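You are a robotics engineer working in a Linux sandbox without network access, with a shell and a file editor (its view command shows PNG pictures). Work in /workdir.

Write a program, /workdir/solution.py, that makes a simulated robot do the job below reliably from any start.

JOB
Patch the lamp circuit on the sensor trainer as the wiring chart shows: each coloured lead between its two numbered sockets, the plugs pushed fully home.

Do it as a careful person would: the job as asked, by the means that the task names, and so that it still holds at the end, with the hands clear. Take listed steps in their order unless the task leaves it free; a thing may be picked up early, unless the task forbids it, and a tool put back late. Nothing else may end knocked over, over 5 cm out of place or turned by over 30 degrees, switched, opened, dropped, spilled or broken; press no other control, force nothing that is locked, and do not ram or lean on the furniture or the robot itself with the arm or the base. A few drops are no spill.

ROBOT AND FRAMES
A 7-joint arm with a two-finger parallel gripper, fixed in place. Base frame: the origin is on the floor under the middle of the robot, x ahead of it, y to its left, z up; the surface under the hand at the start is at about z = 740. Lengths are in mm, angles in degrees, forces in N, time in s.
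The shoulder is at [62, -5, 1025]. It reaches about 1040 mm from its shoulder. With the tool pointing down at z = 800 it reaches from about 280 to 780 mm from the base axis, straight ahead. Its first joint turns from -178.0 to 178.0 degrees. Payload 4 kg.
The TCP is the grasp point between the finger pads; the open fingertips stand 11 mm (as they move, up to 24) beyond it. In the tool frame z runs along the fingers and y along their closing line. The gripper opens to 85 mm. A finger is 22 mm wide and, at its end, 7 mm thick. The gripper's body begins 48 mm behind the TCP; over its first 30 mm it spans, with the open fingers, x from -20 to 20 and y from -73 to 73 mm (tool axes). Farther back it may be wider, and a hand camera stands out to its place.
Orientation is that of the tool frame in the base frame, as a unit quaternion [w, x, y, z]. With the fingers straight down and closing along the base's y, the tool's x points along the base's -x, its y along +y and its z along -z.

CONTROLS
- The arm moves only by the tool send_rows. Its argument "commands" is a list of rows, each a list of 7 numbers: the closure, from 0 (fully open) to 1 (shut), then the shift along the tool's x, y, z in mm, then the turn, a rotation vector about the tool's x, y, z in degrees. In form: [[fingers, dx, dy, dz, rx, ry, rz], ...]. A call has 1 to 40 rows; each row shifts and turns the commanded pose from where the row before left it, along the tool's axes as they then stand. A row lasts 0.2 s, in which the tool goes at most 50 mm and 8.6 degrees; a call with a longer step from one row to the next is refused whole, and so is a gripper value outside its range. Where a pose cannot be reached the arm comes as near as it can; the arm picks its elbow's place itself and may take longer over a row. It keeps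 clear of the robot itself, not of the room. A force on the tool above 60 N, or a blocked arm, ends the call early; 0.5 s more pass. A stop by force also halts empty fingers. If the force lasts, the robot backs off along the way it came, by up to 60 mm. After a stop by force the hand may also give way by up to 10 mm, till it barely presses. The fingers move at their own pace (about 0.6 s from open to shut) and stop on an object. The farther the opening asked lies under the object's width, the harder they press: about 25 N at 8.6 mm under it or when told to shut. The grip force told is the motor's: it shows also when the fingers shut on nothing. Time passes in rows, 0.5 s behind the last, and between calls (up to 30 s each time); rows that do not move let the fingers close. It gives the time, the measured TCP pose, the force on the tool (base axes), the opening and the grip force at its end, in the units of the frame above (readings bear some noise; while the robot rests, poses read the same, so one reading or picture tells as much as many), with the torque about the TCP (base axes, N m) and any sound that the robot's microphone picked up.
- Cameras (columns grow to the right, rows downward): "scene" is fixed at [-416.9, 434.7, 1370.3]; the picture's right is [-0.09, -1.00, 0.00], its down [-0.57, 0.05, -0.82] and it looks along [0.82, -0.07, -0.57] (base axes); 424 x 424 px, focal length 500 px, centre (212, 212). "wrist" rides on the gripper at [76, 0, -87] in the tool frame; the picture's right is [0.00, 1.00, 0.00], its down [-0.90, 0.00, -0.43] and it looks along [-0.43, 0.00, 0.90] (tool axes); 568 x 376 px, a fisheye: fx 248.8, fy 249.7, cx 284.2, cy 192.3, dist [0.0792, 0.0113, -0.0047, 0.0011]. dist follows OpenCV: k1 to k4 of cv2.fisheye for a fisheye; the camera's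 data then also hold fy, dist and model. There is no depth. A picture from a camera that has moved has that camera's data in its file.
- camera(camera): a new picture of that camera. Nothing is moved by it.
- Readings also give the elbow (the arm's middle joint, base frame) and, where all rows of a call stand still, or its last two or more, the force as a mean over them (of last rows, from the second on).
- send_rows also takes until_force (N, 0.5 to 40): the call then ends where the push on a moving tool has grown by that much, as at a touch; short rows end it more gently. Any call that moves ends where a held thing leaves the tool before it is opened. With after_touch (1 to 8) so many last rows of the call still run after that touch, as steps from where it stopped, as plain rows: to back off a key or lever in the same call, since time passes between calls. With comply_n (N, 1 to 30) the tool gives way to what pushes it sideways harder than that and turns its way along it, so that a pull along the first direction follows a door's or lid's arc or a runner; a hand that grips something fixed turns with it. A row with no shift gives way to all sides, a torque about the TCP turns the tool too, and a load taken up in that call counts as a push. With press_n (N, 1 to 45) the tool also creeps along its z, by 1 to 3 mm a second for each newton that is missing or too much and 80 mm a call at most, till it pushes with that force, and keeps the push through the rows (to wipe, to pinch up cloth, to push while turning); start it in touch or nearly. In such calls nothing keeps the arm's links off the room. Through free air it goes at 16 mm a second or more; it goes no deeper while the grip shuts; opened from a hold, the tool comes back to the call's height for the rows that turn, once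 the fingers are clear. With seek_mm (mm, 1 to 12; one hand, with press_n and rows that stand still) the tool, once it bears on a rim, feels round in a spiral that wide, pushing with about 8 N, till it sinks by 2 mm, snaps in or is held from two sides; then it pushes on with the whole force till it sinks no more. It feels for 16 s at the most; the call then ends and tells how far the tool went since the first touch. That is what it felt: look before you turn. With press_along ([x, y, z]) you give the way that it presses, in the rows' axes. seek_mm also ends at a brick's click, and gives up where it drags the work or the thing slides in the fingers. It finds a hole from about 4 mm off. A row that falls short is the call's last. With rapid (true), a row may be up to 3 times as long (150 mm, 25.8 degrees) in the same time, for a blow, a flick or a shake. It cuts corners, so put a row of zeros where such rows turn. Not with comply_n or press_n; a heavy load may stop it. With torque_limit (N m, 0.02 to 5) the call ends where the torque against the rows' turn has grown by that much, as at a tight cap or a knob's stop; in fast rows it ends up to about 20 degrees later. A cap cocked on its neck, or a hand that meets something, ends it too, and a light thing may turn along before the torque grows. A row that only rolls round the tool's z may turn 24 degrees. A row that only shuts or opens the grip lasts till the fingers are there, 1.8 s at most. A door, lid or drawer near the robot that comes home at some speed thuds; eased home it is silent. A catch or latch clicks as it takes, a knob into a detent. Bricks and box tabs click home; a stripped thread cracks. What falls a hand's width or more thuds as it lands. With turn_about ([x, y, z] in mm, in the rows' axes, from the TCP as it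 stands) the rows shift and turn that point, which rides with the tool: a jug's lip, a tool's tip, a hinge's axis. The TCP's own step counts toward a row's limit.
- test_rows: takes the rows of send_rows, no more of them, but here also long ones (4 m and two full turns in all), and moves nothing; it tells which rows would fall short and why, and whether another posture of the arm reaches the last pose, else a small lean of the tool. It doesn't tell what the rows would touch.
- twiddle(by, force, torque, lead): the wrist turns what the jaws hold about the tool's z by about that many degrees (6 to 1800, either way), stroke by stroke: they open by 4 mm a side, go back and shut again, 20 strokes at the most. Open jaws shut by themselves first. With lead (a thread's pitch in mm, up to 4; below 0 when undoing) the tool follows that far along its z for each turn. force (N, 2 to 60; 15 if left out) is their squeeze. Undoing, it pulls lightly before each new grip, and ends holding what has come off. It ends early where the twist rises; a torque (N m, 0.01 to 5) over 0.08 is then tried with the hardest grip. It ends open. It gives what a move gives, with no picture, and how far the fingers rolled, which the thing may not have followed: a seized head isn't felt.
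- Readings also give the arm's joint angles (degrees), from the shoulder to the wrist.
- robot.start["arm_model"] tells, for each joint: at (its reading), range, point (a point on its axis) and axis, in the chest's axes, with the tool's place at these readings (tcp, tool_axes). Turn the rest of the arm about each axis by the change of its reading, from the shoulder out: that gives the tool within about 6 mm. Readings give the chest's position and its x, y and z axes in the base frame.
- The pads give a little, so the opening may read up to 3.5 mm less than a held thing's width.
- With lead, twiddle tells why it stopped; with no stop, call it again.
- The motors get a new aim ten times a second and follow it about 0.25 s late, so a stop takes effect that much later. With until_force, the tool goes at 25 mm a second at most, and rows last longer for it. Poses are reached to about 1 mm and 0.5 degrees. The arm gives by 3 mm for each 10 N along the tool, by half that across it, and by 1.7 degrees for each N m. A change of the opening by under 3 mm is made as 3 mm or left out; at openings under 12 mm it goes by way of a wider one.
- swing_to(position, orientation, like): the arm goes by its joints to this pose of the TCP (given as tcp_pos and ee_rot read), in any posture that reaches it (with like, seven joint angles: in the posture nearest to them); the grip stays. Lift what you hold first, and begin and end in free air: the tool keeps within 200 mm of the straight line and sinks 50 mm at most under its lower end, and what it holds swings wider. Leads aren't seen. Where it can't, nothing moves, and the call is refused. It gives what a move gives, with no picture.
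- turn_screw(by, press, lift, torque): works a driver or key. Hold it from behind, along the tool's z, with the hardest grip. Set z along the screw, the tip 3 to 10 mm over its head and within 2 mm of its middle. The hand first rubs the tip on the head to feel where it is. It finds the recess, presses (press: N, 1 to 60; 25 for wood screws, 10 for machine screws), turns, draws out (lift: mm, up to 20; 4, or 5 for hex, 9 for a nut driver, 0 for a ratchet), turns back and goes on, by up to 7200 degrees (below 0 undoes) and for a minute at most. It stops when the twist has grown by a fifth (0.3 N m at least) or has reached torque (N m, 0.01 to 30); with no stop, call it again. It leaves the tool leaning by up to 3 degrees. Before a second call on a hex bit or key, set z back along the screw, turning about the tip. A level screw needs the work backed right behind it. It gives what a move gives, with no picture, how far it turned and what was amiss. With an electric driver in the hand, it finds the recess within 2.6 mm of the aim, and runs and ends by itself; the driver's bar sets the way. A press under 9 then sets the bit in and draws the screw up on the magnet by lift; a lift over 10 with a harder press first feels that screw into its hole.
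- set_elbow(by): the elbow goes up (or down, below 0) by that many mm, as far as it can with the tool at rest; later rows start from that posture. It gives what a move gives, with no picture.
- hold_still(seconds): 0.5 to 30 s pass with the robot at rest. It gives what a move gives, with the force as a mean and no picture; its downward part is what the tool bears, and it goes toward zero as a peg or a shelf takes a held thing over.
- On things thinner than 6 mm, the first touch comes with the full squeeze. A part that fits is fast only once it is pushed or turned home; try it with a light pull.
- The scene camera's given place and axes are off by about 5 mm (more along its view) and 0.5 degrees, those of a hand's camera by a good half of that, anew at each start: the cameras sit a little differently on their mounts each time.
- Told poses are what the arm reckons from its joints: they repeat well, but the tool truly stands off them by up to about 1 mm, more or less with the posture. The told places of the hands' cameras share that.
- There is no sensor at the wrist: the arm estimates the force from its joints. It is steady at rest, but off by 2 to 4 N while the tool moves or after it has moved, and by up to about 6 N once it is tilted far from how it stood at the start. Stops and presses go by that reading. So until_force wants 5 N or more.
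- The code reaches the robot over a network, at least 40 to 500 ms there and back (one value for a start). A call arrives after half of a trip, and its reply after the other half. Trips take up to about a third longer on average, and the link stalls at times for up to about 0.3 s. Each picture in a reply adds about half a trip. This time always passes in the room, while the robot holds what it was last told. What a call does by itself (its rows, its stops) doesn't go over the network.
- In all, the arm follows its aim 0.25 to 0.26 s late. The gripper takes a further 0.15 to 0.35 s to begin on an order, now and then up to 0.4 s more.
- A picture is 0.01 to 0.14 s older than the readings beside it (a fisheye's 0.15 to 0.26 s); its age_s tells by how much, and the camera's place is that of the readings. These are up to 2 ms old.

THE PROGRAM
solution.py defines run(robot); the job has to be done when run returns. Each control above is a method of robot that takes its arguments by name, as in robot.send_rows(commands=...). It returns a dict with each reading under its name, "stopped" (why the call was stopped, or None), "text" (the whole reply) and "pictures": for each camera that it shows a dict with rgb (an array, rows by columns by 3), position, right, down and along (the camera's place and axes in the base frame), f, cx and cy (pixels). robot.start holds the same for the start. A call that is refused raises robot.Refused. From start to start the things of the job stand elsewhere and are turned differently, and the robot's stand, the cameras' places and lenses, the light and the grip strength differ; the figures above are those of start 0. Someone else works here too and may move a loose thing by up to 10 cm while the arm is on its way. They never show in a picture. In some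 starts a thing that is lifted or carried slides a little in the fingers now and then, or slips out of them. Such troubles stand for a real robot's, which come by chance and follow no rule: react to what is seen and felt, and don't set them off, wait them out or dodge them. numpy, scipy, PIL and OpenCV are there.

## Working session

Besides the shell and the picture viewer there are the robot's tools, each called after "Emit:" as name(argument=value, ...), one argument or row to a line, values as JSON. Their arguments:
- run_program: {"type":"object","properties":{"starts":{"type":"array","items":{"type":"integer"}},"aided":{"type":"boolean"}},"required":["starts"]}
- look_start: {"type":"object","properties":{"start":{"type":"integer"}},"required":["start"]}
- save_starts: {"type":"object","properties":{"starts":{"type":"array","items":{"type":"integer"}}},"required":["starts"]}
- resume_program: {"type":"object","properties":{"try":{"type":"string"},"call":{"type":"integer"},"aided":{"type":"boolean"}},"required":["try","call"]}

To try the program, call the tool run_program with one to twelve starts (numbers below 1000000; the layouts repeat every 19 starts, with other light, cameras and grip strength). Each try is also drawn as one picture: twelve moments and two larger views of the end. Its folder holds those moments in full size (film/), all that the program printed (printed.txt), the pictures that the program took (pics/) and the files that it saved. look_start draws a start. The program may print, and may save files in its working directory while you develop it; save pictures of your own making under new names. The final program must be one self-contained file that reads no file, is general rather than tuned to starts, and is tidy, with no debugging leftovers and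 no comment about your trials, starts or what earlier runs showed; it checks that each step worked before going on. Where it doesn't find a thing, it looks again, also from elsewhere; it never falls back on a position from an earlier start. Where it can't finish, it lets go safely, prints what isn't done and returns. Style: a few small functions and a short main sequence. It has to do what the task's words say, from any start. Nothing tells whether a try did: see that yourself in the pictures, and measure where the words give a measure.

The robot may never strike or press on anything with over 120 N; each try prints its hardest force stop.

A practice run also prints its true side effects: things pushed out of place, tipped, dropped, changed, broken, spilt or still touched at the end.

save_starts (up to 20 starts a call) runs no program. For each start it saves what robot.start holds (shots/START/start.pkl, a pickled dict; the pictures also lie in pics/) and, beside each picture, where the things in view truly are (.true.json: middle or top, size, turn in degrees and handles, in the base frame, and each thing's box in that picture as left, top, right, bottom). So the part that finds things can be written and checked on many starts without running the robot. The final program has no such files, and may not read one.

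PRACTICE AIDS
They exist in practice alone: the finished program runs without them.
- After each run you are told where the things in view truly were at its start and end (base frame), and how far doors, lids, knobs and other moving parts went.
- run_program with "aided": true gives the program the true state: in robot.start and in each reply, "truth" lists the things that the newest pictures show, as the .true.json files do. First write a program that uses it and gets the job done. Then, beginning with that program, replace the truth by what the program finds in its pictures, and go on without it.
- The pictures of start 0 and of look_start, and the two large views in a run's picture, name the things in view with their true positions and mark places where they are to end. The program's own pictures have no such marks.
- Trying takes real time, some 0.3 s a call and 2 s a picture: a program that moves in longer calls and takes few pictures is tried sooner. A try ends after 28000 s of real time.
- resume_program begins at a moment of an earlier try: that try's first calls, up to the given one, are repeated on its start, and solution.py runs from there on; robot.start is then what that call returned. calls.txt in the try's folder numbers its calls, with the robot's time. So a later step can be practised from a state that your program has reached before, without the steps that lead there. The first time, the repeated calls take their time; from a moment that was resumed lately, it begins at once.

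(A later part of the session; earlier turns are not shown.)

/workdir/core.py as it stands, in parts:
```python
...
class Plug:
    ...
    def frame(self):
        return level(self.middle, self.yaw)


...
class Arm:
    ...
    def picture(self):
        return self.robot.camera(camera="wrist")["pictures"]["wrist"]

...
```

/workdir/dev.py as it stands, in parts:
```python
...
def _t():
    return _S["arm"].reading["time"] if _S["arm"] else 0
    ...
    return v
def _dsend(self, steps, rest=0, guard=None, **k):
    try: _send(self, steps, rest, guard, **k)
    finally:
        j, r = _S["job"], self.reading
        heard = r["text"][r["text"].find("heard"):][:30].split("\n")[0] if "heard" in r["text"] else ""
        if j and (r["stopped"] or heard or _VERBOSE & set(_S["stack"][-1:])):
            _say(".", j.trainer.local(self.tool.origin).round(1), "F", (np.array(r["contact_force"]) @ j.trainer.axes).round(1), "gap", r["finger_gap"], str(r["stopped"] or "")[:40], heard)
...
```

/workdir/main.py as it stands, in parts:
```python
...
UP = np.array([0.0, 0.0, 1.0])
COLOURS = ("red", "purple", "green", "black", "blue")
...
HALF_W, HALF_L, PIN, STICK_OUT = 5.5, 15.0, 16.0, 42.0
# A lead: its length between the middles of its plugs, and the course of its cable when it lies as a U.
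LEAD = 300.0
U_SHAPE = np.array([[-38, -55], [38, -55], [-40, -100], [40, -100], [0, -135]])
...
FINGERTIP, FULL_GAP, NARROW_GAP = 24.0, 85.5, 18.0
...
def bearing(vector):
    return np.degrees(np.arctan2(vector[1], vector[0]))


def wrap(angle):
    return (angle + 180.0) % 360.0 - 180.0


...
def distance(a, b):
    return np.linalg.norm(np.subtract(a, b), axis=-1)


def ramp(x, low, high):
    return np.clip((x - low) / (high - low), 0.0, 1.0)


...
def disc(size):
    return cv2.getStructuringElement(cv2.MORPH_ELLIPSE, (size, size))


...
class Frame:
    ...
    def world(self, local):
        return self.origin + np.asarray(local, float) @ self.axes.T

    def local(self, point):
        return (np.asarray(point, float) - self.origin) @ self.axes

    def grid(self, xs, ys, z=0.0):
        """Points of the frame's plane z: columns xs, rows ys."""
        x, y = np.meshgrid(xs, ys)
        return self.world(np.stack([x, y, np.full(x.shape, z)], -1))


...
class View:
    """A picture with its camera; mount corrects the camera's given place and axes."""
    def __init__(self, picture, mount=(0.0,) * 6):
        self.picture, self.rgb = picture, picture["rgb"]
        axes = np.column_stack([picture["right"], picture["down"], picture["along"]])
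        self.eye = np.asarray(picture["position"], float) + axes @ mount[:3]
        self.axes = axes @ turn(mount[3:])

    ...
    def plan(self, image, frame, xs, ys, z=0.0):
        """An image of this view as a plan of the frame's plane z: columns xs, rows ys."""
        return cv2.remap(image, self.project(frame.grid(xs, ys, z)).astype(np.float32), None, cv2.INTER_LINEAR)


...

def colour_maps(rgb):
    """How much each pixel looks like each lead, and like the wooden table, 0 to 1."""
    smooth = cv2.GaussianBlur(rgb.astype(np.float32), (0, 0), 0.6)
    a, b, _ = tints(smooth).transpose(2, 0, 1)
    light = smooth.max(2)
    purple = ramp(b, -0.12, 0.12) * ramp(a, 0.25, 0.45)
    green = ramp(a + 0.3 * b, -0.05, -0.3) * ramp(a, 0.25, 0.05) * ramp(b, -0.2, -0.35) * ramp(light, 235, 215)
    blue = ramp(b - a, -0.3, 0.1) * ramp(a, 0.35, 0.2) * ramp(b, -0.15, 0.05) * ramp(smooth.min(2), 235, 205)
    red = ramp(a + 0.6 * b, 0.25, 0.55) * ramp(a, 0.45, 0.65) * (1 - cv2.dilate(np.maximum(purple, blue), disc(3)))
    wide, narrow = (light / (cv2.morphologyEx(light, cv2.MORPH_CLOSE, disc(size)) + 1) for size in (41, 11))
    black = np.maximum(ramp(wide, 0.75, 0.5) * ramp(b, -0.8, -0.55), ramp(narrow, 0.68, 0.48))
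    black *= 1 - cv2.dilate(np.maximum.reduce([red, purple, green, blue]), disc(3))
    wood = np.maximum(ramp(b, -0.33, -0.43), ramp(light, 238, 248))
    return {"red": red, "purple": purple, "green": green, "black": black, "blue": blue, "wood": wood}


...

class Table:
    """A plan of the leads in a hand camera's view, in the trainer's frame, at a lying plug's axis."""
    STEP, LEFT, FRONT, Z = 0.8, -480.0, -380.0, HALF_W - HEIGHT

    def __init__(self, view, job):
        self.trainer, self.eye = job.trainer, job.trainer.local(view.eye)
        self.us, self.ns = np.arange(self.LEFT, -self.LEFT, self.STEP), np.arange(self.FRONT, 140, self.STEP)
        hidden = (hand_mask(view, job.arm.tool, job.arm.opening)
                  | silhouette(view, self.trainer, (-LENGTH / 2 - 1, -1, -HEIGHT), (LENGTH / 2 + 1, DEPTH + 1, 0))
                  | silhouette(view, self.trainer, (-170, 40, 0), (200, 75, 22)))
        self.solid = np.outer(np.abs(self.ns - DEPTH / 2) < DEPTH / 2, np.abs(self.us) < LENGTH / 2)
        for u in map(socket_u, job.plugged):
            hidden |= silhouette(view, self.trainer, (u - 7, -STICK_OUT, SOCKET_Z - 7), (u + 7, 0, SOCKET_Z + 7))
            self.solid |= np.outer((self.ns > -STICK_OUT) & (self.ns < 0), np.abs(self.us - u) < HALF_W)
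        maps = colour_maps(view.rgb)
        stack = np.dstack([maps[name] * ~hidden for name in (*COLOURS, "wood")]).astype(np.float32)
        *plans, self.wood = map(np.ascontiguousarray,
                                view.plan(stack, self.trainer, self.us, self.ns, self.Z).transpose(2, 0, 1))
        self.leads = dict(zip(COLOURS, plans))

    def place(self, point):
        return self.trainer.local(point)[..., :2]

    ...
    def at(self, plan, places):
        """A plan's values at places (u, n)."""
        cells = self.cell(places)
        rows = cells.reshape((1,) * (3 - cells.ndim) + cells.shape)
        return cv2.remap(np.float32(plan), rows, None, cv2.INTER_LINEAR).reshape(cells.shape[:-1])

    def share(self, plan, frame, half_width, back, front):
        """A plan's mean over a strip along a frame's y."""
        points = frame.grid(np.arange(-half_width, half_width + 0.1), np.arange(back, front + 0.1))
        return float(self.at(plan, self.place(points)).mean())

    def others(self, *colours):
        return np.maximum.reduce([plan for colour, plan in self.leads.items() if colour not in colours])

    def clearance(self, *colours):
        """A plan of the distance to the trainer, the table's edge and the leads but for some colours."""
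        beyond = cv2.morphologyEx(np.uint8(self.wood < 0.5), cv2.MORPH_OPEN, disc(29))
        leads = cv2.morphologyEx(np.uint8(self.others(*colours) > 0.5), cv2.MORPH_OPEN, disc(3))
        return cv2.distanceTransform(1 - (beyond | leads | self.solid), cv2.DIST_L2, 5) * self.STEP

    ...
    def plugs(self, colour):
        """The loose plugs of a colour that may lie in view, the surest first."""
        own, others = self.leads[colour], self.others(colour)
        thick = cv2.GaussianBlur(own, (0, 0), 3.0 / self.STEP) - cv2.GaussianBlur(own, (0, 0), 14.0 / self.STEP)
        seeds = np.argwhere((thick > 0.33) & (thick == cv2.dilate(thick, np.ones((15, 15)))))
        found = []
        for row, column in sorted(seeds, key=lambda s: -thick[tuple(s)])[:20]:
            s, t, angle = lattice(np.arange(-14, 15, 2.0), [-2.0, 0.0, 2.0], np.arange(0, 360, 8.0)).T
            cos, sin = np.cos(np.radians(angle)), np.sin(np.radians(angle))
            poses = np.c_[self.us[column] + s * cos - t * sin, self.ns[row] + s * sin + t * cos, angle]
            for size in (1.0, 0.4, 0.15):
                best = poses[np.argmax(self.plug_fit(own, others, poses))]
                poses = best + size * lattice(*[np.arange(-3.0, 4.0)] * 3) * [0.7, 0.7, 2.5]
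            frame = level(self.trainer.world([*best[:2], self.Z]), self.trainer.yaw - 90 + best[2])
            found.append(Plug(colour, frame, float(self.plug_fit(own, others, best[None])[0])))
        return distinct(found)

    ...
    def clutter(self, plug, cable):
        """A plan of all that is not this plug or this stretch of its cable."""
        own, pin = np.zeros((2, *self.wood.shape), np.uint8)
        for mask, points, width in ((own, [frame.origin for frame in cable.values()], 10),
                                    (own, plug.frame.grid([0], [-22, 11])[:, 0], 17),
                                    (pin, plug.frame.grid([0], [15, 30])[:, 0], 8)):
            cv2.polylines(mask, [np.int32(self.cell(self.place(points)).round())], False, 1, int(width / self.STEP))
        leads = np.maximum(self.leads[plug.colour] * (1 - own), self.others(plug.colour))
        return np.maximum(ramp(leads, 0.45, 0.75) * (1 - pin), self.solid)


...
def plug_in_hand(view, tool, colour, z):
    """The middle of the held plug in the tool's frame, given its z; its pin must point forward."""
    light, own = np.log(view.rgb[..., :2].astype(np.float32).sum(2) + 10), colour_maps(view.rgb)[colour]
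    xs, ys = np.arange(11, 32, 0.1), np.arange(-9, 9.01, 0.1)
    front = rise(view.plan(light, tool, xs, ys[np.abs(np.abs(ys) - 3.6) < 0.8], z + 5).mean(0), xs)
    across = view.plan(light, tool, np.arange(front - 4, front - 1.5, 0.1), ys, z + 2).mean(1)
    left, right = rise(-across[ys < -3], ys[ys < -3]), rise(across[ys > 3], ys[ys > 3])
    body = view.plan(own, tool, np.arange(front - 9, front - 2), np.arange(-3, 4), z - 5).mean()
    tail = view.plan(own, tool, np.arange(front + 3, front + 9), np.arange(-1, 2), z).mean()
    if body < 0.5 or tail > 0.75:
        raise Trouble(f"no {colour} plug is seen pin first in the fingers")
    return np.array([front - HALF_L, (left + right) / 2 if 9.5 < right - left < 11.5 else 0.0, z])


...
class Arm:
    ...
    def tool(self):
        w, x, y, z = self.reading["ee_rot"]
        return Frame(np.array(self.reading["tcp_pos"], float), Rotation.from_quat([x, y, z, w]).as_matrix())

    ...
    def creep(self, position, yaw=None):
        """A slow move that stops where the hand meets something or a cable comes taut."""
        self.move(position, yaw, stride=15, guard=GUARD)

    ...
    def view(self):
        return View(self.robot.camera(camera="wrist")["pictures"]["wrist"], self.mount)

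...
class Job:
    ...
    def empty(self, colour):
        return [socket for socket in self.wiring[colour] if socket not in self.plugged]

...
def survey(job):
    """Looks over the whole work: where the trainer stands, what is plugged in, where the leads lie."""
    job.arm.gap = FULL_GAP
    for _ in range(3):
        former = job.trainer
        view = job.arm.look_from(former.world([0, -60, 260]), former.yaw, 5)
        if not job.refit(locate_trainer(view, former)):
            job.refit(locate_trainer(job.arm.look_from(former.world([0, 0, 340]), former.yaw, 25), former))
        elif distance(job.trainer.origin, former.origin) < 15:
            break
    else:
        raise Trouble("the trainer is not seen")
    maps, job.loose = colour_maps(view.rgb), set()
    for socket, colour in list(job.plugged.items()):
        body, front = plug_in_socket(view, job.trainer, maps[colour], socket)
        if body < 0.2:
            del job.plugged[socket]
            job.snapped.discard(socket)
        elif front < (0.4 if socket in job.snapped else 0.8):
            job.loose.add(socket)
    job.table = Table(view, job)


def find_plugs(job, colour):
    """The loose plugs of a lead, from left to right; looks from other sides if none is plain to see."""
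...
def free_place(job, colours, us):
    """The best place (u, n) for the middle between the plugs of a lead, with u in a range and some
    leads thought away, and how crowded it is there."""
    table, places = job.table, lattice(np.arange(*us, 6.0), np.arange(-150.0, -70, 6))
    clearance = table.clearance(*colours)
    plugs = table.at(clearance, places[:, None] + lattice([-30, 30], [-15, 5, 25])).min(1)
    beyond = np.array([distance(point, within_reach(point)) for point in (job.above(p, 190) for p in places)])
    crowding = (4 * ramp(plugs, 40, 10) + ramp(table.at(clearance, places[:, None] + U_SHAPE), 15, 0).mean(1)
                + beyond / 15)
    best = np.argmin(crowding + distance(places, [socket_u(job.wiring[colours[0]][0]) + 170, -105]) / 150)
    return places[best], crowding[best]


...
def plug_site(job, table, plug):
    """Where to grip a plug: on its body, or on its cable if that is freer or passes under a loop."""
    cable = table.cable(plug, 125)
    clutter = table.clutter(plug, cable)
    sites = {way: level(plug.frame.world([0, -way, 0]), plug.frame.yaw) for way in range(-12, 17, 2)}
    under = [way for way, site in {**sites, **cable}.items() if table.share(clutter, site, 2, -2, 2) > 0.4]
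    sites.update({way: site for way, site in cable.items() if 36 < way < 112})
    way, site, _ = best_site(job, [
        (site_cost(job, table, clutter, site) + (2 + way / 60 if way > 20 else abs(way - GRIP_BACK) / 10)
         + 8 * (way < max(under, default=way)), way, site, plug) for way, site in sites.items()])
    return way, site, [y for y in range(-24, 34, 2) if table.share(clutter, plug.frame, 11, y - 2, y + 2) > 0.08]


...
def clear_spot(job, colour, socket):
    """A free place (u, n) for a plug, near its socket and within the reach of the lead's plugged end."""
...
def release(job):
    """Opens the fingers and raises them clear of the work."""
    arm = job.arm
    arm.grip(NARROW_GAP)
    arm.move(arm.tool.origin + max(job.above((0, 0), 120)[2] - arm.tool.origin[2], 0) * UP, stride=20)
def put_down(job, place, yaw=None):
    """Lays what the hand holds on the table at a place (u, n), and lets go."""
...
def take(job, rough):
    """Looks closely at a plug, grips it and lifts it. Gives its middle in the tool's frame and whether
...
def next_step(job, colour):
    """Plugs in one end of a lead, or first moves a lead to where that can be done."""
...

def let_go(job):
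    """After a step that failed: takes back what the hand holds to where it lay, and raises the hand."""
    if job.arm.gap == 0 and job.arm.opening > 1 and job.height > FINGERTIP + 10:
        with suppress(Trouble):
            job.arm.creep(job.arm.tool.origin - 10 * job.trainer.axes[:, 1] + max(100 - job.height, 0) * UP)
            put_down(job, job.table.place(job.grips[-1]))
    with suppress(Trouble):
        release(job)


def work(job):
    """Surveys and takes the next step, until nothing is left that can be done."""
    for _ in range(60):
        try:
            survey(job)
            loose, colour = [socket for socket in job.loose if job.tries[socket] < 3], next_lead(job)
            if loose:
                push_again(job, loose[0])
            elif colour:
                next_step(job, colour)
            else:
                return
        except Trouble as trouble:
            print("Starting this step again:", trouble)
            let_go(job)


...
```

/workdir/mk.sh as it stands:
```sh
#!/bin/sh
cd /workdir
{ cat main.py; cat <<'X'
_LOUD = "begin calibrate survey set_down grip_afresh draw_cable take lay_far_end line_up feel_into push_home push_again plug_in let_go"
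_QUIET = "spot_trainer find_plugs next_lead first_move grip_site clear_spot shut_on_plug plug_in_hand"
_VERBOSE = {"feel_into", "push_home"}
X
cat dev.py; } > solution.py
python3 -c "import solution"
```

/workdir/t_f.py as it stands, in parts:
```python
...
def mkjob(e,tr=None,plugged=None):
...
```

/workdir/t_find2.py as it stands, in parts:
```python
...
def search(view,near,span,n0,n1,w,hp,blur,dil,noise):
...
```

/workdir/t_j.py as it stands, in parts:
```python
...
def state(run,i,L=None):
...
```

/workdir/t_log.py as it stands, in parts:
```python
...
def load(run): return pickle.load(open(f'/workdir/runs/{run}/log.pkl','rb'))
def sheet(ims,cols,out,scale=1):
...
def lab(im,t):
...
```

View /workdir/v/s.png

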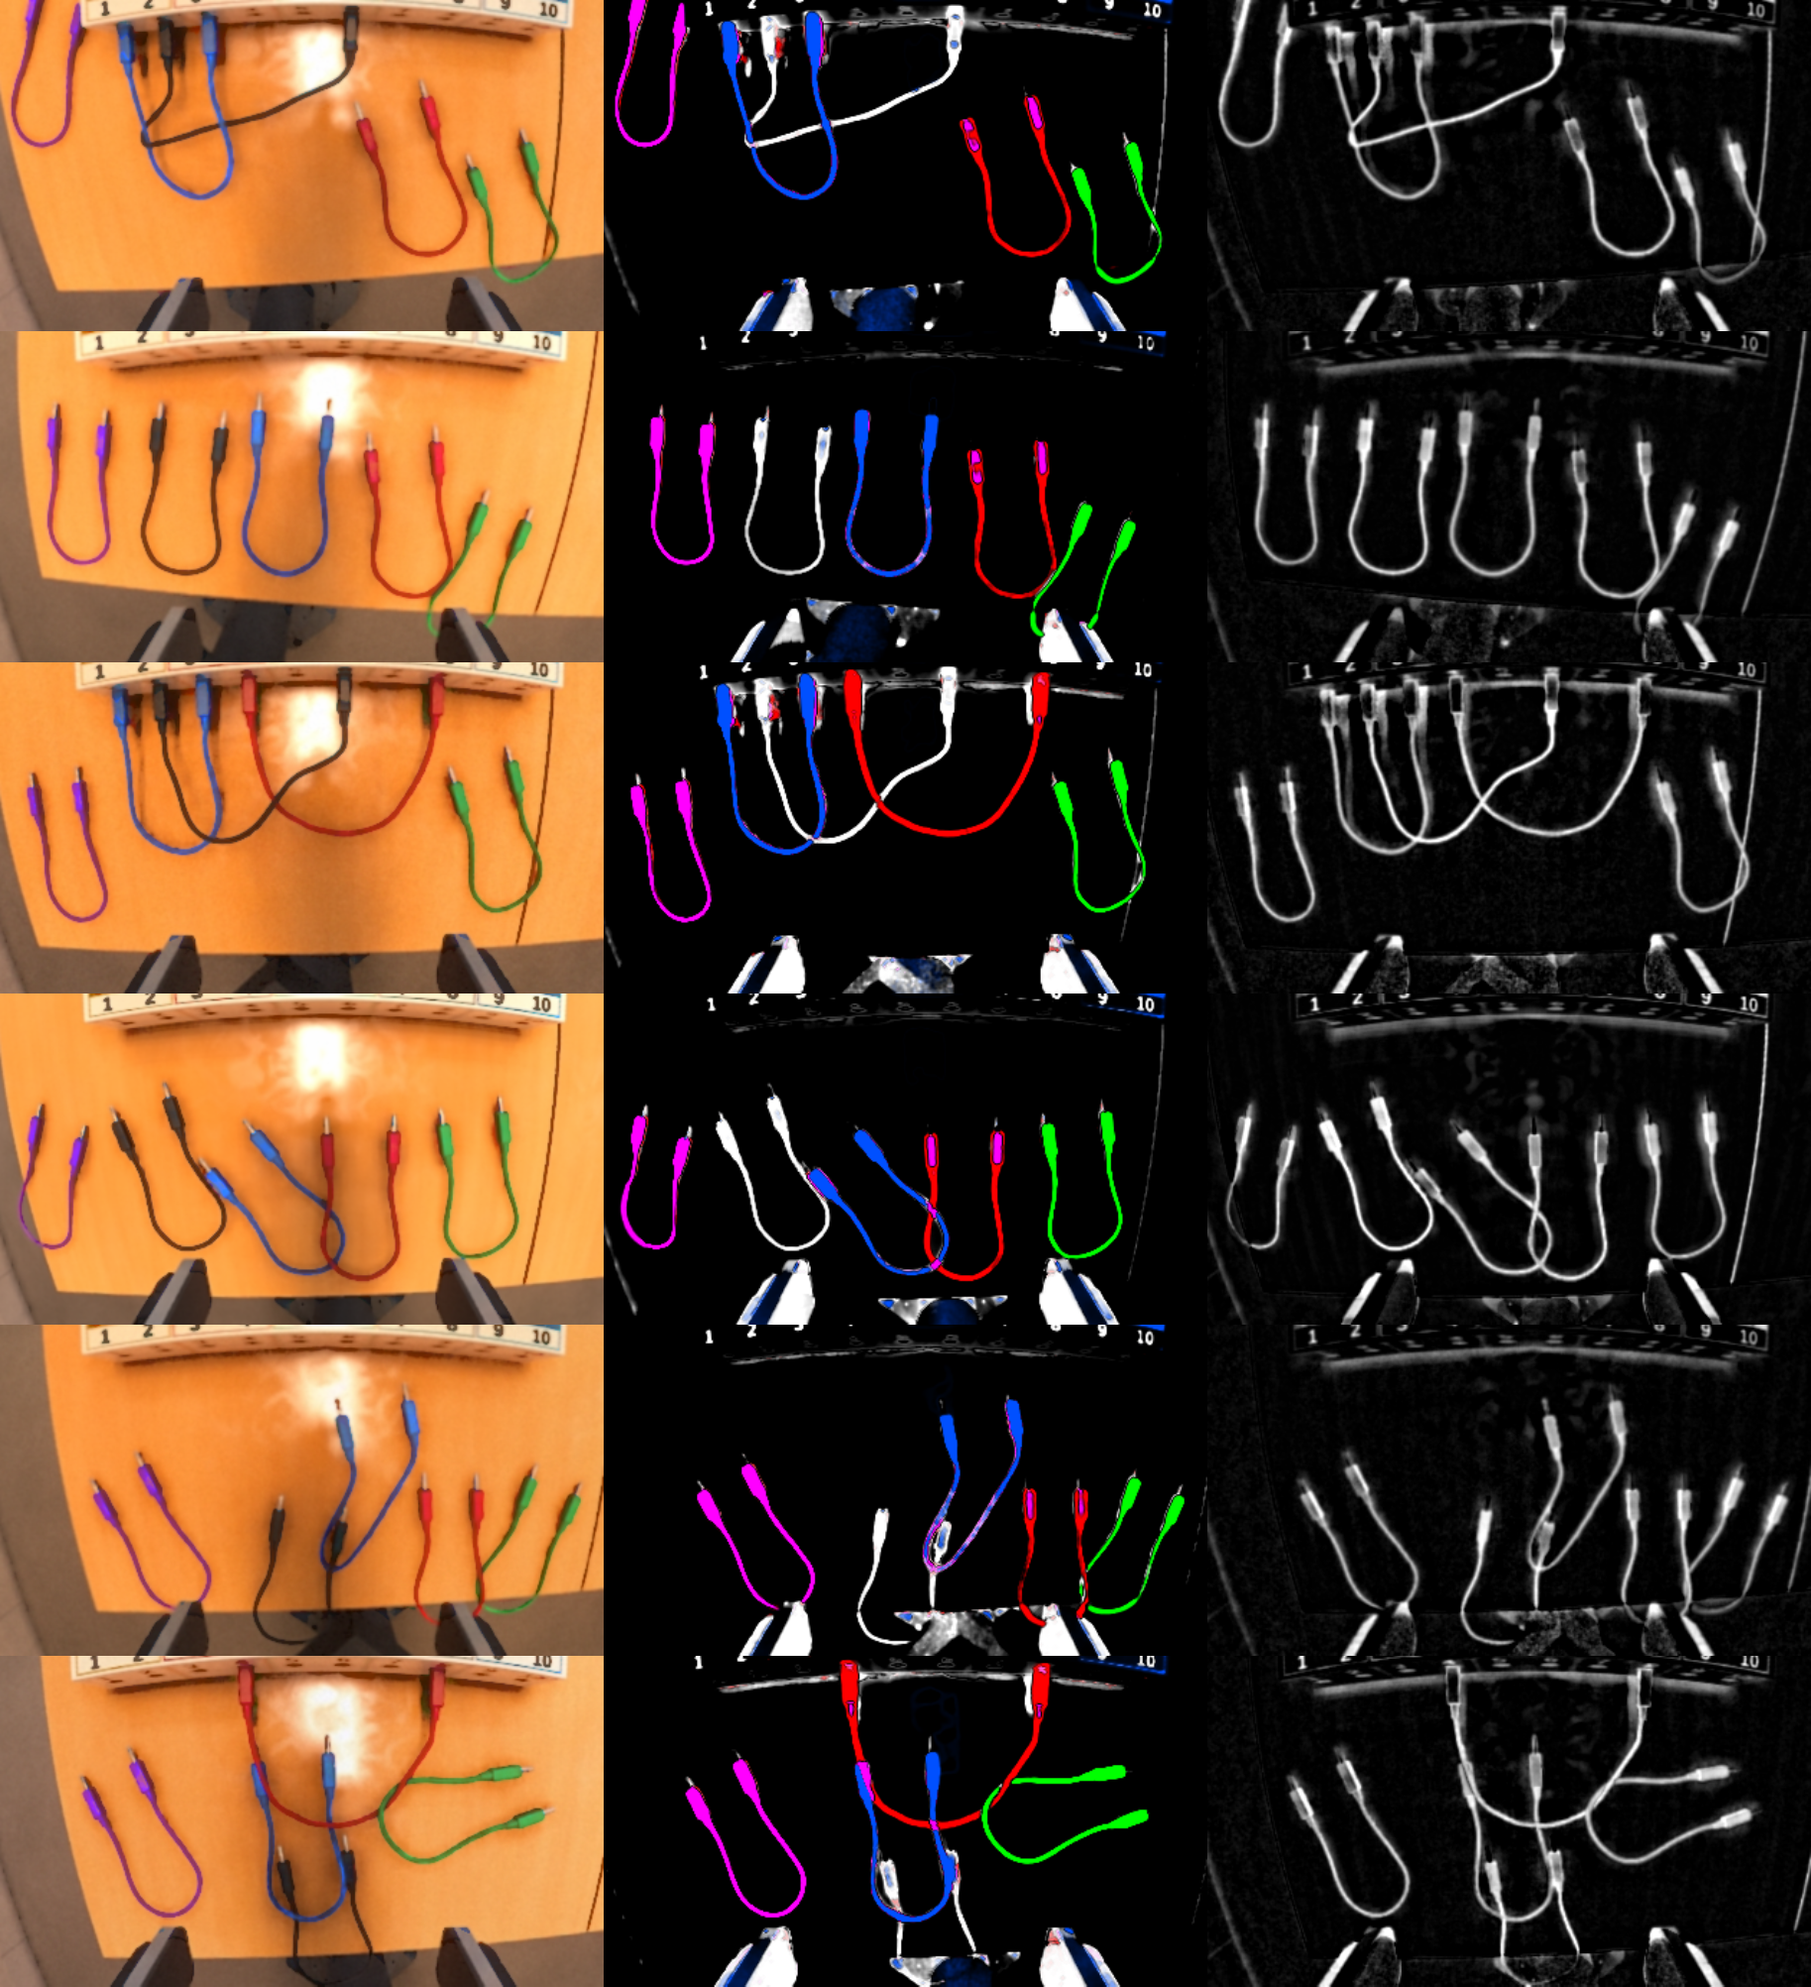

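```bash
cd /workdir && python3 - <<'E'
s=open('main.py').read()
s=s.replace('''def colour_maps(rgb):
    """How much each pixel looks like each lead, and like the wooden table, 0 to 1."""
    smooth = cv2.GaussianBlur(rgb.astype(np.float32), (0, 0), 0.6)
''','''def unblend(rgb):
    """The picture smoothed, and with thin lines, which blend with their ground, given their full colour."""
    smooth, ground = cv2.GaussianBlur(rgb.astype(np.float32), (0, 0), 0.6), cv2.medianBlur(rgb, 11) + np.float32(1)
    dark = (1 - smooth / ground)[..., :2].max(2, keepdims=True)
    gain = 1 + ramp(dark, 0.15, 0.28) * (0.58 / np.clip(dark, 0.28, 0.58) - 1)
    return np.clip(ground + (smooth - ground) * gain, 0, 255)


def colour_maps(rgb):
    """How much each pixel looks like each lead, and like the wooden table, 0 to 1."""
    smooth = unblend(rgb)
''')
s=s.replace('''        leads = cv2.morphologyEx(np.uint8(self.others(*colours) > 0.5), cv2.MORPH_OPEN, disc(3))
''','''        own = cv2.dilate(np.maximum.reduce([self.leads[colour] for colour in colours]), disc(9))
        leads = cv2.morphologyEx(np.uint8((self.others(*colours) > 0.5) & (own < 0.4)), cv2.MORPH_OPEN, disc(3))
''')
open('main.py','w').write(s)
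E
cat > t_l.py <<'E'
from t_j import *
import main as M
new=M.unblend; old=lambda rgb: cv2.GaussianBlur(rgb.astype(np.float32), (0, 0), 0.6)
for run,idx in (('005_start21',(3,19,40)),('005_start26',(3,15,50)),('005_start28',(3,31)),('005_start24',(3,31)),('005_start19',(3,44)),('005_start23',(3,12))):
    L=load(run)
    for i in idx:
        for f in (old,new):
            M.unblend=f; v,job=state(run,i,L)
            print(run[-2:],i,' '.join(c[:3]+':'+'/'.join('%.0f'%(100*p.score) for p in job.table.plugs(c)[:len(job.empty(c))+1])+'(%d)'%len(job.empty(c)) for c in COLOURS if job.empty(c)))
E
python3 t_l.py; python3 t_j.py
```

```text
21 3 red:91/83(2) pur:75/58/39(2) gre:65/63/46(2) bla:68/66(2) blu:87/73(2)
21 3 red:90/76/47(2) pur:76/61/49(2) gre:70/70/51(2) bla:61/60/50(2) blu:92/79/50(2)
21 19 red:91/83(2) pur:74/57/37(2) gre:66/64/48(2)
21 19 red:93/76/53(2) pur:76/57/49(2) gre:69/67/51(2)
21 40 pur:74/48(1)
21 40 pur:79/53(1)
26 3 red:89/77(2) pur:74/71(2) gre:68/63/38(2) bla:69/68(2) blu:83/73(2)
26 3 red:86/76/46(2) pur:78/74/48(2) gre:72/70/42(2) bla:65/63/45(2) blu:87/78/50(2)
26 15 red:90/80(2) pur:73/73(2) gre:67/65/39(2) blu:37/37(1)
26 15 red:89/75/47(2) pur:76/73/45(2) gre:70/68/43(2) blu:44/43(1)
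26 50 pur:73/73(2) blu:38/36(1)
26 50 pur:75/75/48(2) blu:45/40(1)
28 3 red:92/82/43(2) pur:73/71(2) gre:69/68(2) bla:68/66/39(2) blu:77/67(2)
28 3 red:88/76/49(2) pur:77/76/49(2) gre:72/71/45(2) bla:63/63/46(2) blu:84/74/50(2)
28 31 pur:73/72(2) gre:69/69(2)
28 31 pur:76/74/48(2) gre:72/71/47(2)
24 3 red:91/87/53(2) pur:70/69/48(2) gre:71/71(2) bla:72/71/48(2) blu:78/75(2)
24 3 red:82/77/56(2) pur:72/71/54(2) gre:73/73/50(2) bla:75/72/54(2) blu:80/76/51(2)
24 31 pur:88/49(1) blu:74/70(2)
24 31 pur:93/53(1) blu:78/72/53(2)
19 3 red:72/68/47(2) pur:76/71(2) gre:66/63(2) bla:81/69/43(2) blu:73/66(2)
19 3 red:73/67/51(2) pur:77/77/43(2) gre:72/70/38(2) bla:78/63/48(2) blu:79/73/49(2)
19 44 gre:67/65(2)
19 44 gre:71/68/39(2)
23 3 red:78/75/47(2) pur:76/75/36(2) gre:71/69(2) bla:70/51/48(2) blu:85/78/62(2)
23 3 red:77/71/47(2) pur:82/80/52(2) gre:73/72/48(2) bla:57/51/49(2) blu:88/82/63(2)
23 12 pur:75/75/48(2) gre:78/68/39(2) bla:78/70/51(2) blu:88/62/60(2)
23 12 pur:79/78/59(2) gre:82/67/52(2) bla:69/64/51(2) blu:91/71/61(2)
312 312 304 312 320 308 312 312 312 312 312 312 308 312 312 312 308 312 308 312 312 312 304 
```

View /workdir/v/s.png

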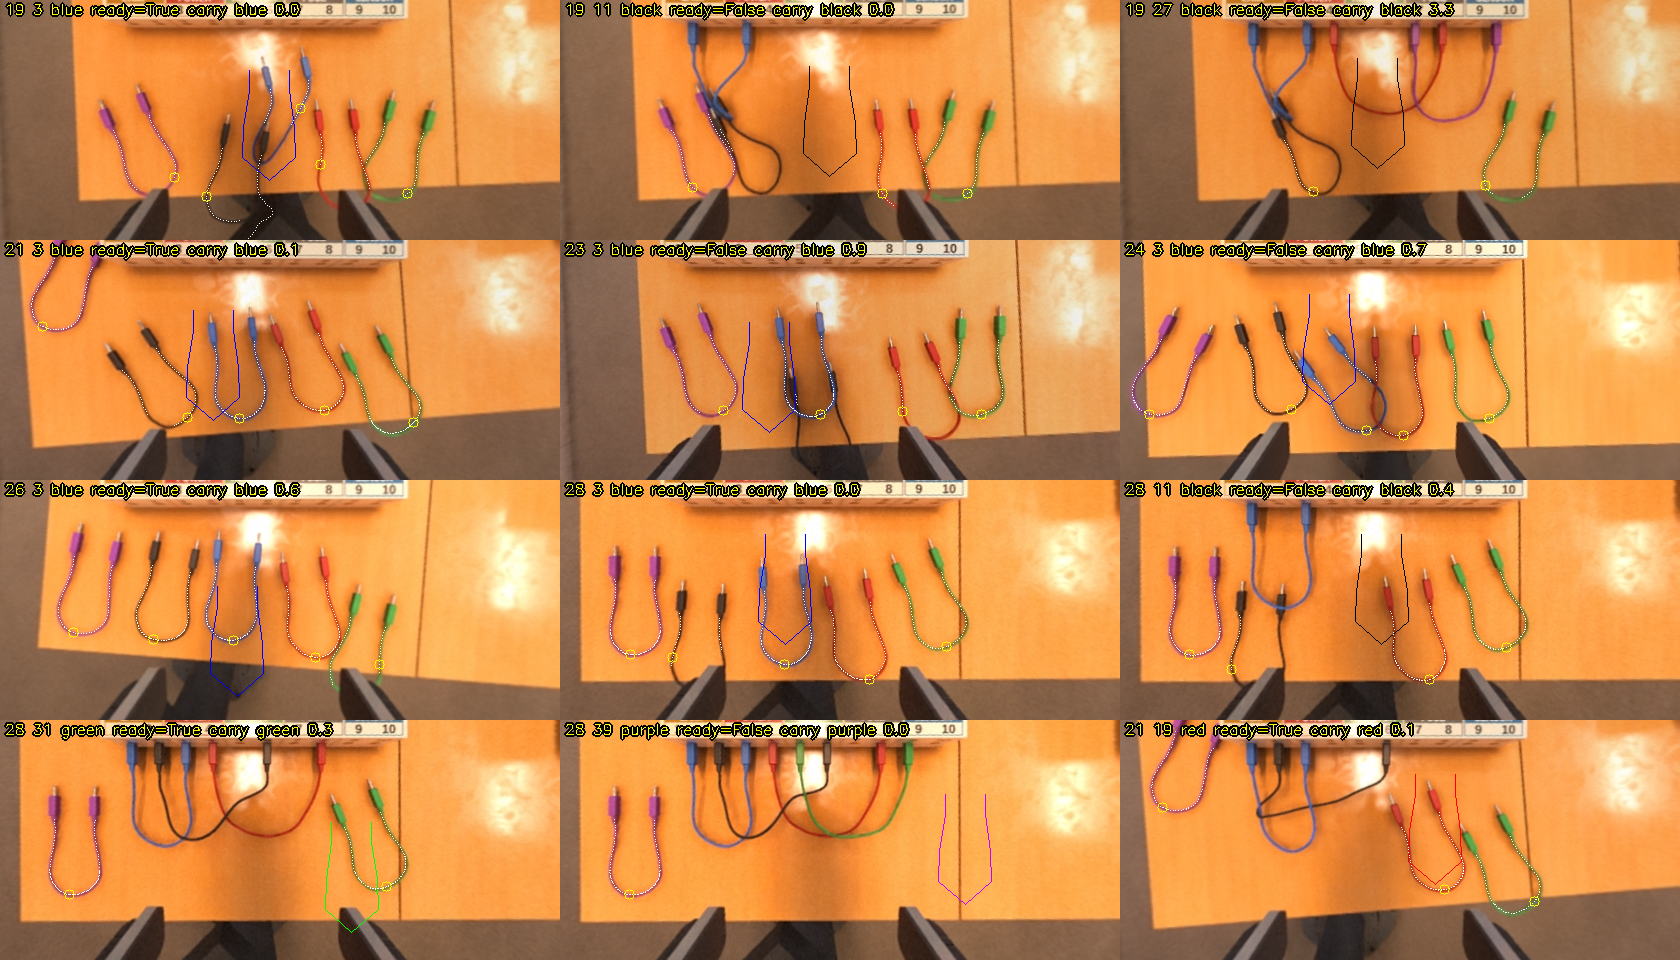

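```bash
cd /workdir && python3 - <<'E'
s=open('main.py').read()
def sub(a,b):
    global s
    assert a in s,a
    s=s.replace(a,b)
sub('''def unblend(rgb):
    """The picture smoothed, and with thin lines, which blend with their ground, given their full colour."""
    smooth, ground = cv2.GaussianBlur(rgb.astype(np.float32), (0, 0), 0.6), cv2.medianBlur(rgb, 11) + np.float32(1)
''','''def unblend(smooth):
    """A picture whose thin lines, which blend with their ground, are given their full colour."""
    ground = cv2.medianBlur(np.uint8(smooth), 11) + np.float32(1)
''')
sub('''def colour_maps(rgb):
    """How much each pixel looks like each lead, and like the wooden table, 0 to 1."""
    smooth = unblend(rgb)
''','''def colour_maps(smooth):
    """How much each pixel looks like each lead, and like the wooden table, 0 to 1."""
''')
sub('''        self.picture, self.rgb = picture, picture["rgb"]
''','''        self.picture, self.rgb = picture, picture["rgb"]
        self.smooth = cv2.GaussianBlur(self.rgb.astype(np.float32), (0, 0), 0.6)
''')
sub("colour_maps(view.rgb)[colour]","colour_maps(view.smooth)[colour]")
sub("colour_maps(view.rgb), set()","colour_maps(view.smooth), set()")
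i=s.index("        maps = colour_maps(view.rgb)\n"); j=s.index("    def place(self")
s=s[:i]+'''        self.bodies, self.leads = (
            {name: view.plan(np.float32(image * ~hidden), self.trainer, self.us, self.ns, self.Z)
             for name, image in colour_maps(picture).items()} for picture in (view.smooth, unblend(view.smooth)))
        self.wood = self.bodies["wood"]

'''+s[j:]
sub('''    def others(self, *colours):
        return np.maximum.reduce([plan for colour, plan in self.leads.items() if colour not in colours])

''','')
sub('''class Table:
''','''def other_colours(plans, *colours):
    return np.maximum.reduce([plans[colour] for colour in COLOURS if colour not in colours])


class Table:
''')
sub('''        leads = cv2.morphologyEx(np.uint8((self.others(*colours) > 0.5) & (own < 0.4)), cv2.MORPH_OPEN, disc(3))
''','''        leads = np.uint8((other_colours(self.leads, *colours) > 0.5) & (own < 0.4))
        leads = cv2.morphologyEx(leads, cv2.MORPH_OPEN, disc(3))
''')
sub("own, others = self.leads[colour], self.others(colour)","own, others = self.bodies[colour], other_colours(self.bodies, colour)")
sub('''        leads = np.maximum(self.leads[plug.colour] * (1 - own), self.others(plug.colour))
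''','''        leads = np.maximum(self.bodies[plug.colour] * (1 - own),
                           other_colours(self.bodies, plug.colour) - self.leads[plug.colour])
''')
sub("LEAD = 300.0","LEAD = 312.0")
sub("""    crowding = (4 * ramp(plugs, 40, 10) + ramp(table.at(clearance, places[:, None] + U_SHAPE), 15, 0).mean(1)
                + beyond / 15)
""","""    cable = table.at(clearance, places[:, None] + U_SHAPE)
    crowding = 4 * ramp(plugs, 40, 10) + 2 * ramp(cable, 15, 0).mean(1) + beyond / 15
""")
open('main.py','w').write(s)
E
cat > t_m.py <<'E'
from t_f import *
import sys,re
def hovers(run):
    L=load(run); T=open(f'runs/{run}/trace.txt').read().split('\n'); out=[]
    for a,b in zip(T,T[1:]):
        m=re.search(r'take (\w+)\(',a)
        if m and 'pic' in b: out.append((int(b.split()[-1]),m.group(1)))
    return L,out
def draw(v,job,table,plug,txt,S=.7):
    cable=table.cable(plug,125); cl=table.clutter(plug,cable)
    way,site,cr=plug_site(job,table,plug)
    xs,ys=np.arange(-45,45,S),np.arange(45,-120,-S)
    im=v.plan(v.rgb,plug.frame,xs,ys).copy()
    c=table.at(cl,table.place(plug.frame.grid(xs,ys)))
    im=(im*(1-.5*c[...,None])+.5*c[...,None]*np.array([0,255,255])).astype(np.uint8)
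    px=lambda P:np.int32(((plug.frame.local(P)[...,:2]-[xs[0],ys[0]])/[S,-S]).round())
    for s in (-1,1): cv2.polylines(im,[px(site.world([[9*s,-11,0],[16*s,-11,0],[16*s,11,0],[9*s,11,0]]))],True,(255,255,0),1)
    return way,cr,lab(im,txt+' %s'%(min(cr) if cr else ''))
if __name__=='__main__':
    ims=[]; n=0
    for run in sys.argv[1:]:
        L,H=hovers(run)
        for i,c in H:
            e=L[i]; v=View(e['pic'],e['mount']); job=mkjob(e); table=Table(v,job)
            P=[p for p in table.plugs(c) if p.score>.62 and distance(p.frame.origin[:2],v.eye[:2])<45]
            if not P: continue
            way,cr,im=draw(v,job,table,P[0],run[-2:]+'.%d'%i); n+=1
            if way!=4 or cr: ims.append(im)
    print(n,len(ims)); sheet(ims,14,'v/s.png')
E
python3 t_m.py 005_start19 005_start21 005_start23 005_start24 005_start26 005_start28
```

```text
87 24
```

View /workdir/v/s.png

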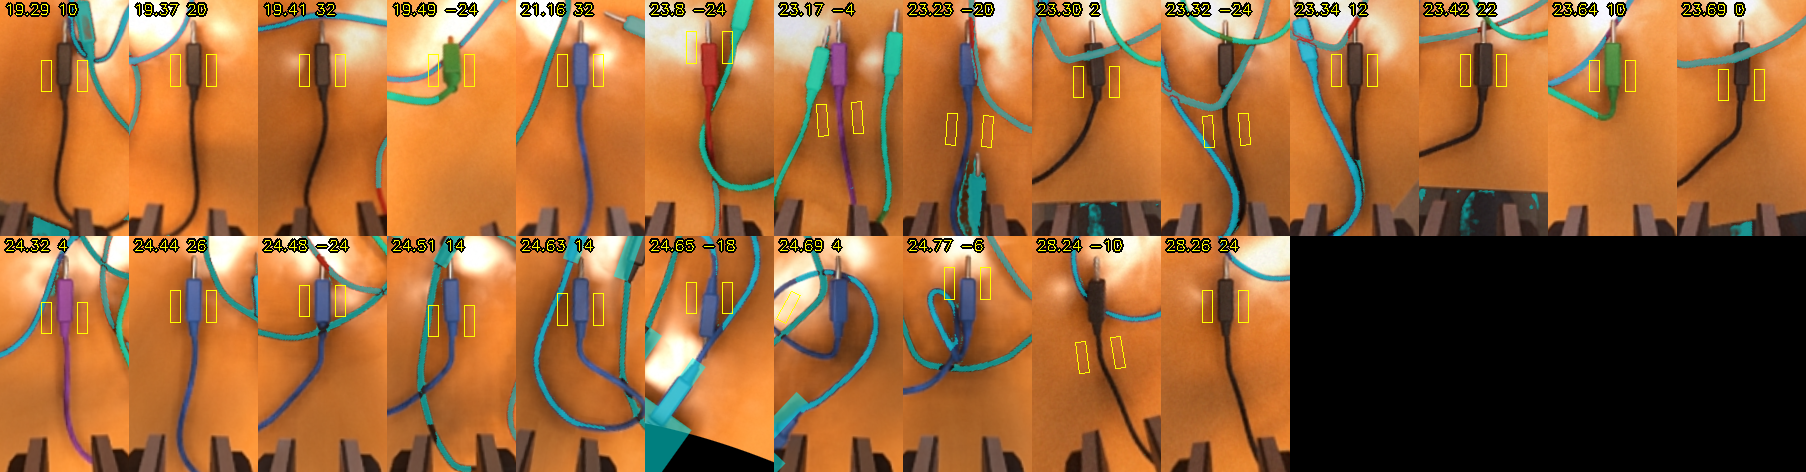

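```bash
cd /workdir && python3 - <<'E'
s=open('main.py').read()
a='''    under = [way for way, site in {**sites, **cable}.items() if table.share(clutter, site, 2, -2, 2) > 0.4]
'''
assert a in s
s=s.replace(a,'''    under = [way for way, site in {**sites, **cable}.items()
             if table.share(clutter, site, 8 if way < 60 else 2, -2, 2) > 0.25]
''')
open('main.py','w').write(s)
s=open('dev.py').read()
s=s.replace('''def _dsend(self, steps, rest=0, guard=None, **k):
''','''def _dsend(self, steps, rest=0, guard=None, **k):
    if _t() > _CAP: raise RuntimeError("dev time cap")
''')
open('dev.py','w').write(s)
s=open('mk.sh').read()
i=s.index('_LOUD'); j=s.index('X\ncat dev')
s=s[:i]+'''_LOUD = "begin calibrate survey put_down pinch_cable carry take line_up feel_into push_home push_again plug_in let_go"
_QUIET = "spot_trainer find_plugs lies_ready next_carry plug_site bight_site clear_spot plug_in_hand"
_VERBOSE = {"feel_into", "push_home", "carry", "pinch_cable", "shut_on_plug"}
_CAP = 900
'''+s[j:]
open('mk.sh','w').write(s)
E
./mk.sh && python3 -m pyflakes main.py 2>/dev/null; python3 t_m.py 005_start24 && python3 - <<'E'
# dry run of the acting code against a stub robot, to catch slips of the pen
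import sys; sys.path.insert(0,'/workdir')
from t_j import *
class R:
    Refused=RuntimeError
    def __init__(s,e,gap): s.r=dict(e['reading']); s.pic=e['pic']; s.gap=gap
    def send_rows(s,commands,**k):
        w,x,y,z=s.r['ee_rot']; A=Rotation.from_quat([x,y,z,w]); p=np.array(s.r['tcp_pos'],float)
        for c in commands:
            assert np.linalg.norm(c[1:4])<=50 and np.linalg.norm(c[4:])<=8.6,c
            p=p+A.apply(c[1:4]); A=A*Rotation.from_rotvec(c[4:],degrees=True)
        x,y,z,w=A.as_quat(); s.r=dict(s.r,tcp_pos=p,ee_rot=[w,x,y,z],stopped=None,finger_gap=s.gap if c[0]==1 else 85.5*(1-c[0]))
        l=job.trainer.local(p); print(l.round(), round(wrap(bearing(A.as_matrix()[:,0])-job.trainer.yaw)), k, end=' | ')
        return s.r
L=load('005_start28'); v,job=state('005_start28',39,L)
job.arm.robot=R(L[39],2.5); job.arm.gap=FULL_GAP
next_step(job,'purple'); print()
job.arm.robot=R(L[11],10.8); v,job2=state('005_start28',11,L); job2.arm.robot=R(L[11],10.8); job=job2
print(take(job,find_plugs(job,'red')[0])); print(clear_spot(job,'red',4)); let_go(job)
E
```

```text
21 8
[-267. -222.   55.] -82 {} | [-267. -222.  -25.] -82 {'until_force': 9.0} | [-267. -222.  -41.] -82 {'until_force': 6} | [-267. -222.  -41.] -82 {} | [-267. -222.  -41.] -82 {} | [-267. -222.  191.] -82 {'until_force': 9.0} | [ 228. -116.  191.] -81 {'until_force': 9.0} | [ 228. -116.  136.] -81 {'until_force': 9.0} | [ 230. -194.   67.] -81 {'until_force': 9.0} | [ 232. -244.  -17.] -81 {'until_force': 9.0} | [ 232. -244.  -17.] -81 {'until_force': 9.0} | [ 232. -244.  -37.] -81 {'until_force': 6} | [ 232. -244.  -37.] -81 {} | [ 232. -244.   58.] -81 {} | 
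[  23. -140.   55.] 12 {} | [  23. -140.  -21.] 12 {'until_force': 9.0} | [  23. -140.  -37.] 12 {'until_force': 6} | [  23. -140.  -37.] 12 {} | [  23. -140.   38.] 12 {'until_force': 9.0} | (array([ 4. ,  0. , 19.5]), True)
[   6. -110.]
[  23. -150.   38.] 12 {'until_force': 9.0} | [  23. -140.   38.] 12 {'until_force': 9.0} | [  23. -140.  -20.] 12 {'until_force': 9.0} | [  23. -140.  -37.] 12 {'until_force': 6} | [  23. -140.  -37.] 12 {} | [  23. -140.   58.] 12 {} | [  23. -140.   58.] 12 {} | [  23. -140.   58.] 12 {} | 
```

```bash
cd /workdir && python3 - <<'E'
s=open('main.py').read()
i=s.index("def let_go(job):"); j=s.index("def work(job):")
s=s[:i]+'''def let_go(job):
    """After a step that failed: takes what the hand carries back to where it lay, and raises the hand."""
    arm = job.arm
    at_socket = job.trainer.local(arm.tool.origin)[1] > -STICK_OUT and job.height < 70
    if arm.gap == 0 and arm.opening > 1 and job.height > FINGERTIP + 10 and not at_socket:
        with suppress(Trouble):
            arm.creep(arm.tool.origin + max(100 - job.height, 0) * UP)
        with suppress(Trouble):
            put_down(job, job.table.place(job.grips[-1]))
    with suppress(Trouble):
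        release(job)


'''+s[j:]
open('main.py','w').write(s)
E
./mk.sh
```

```text
(no output)
```

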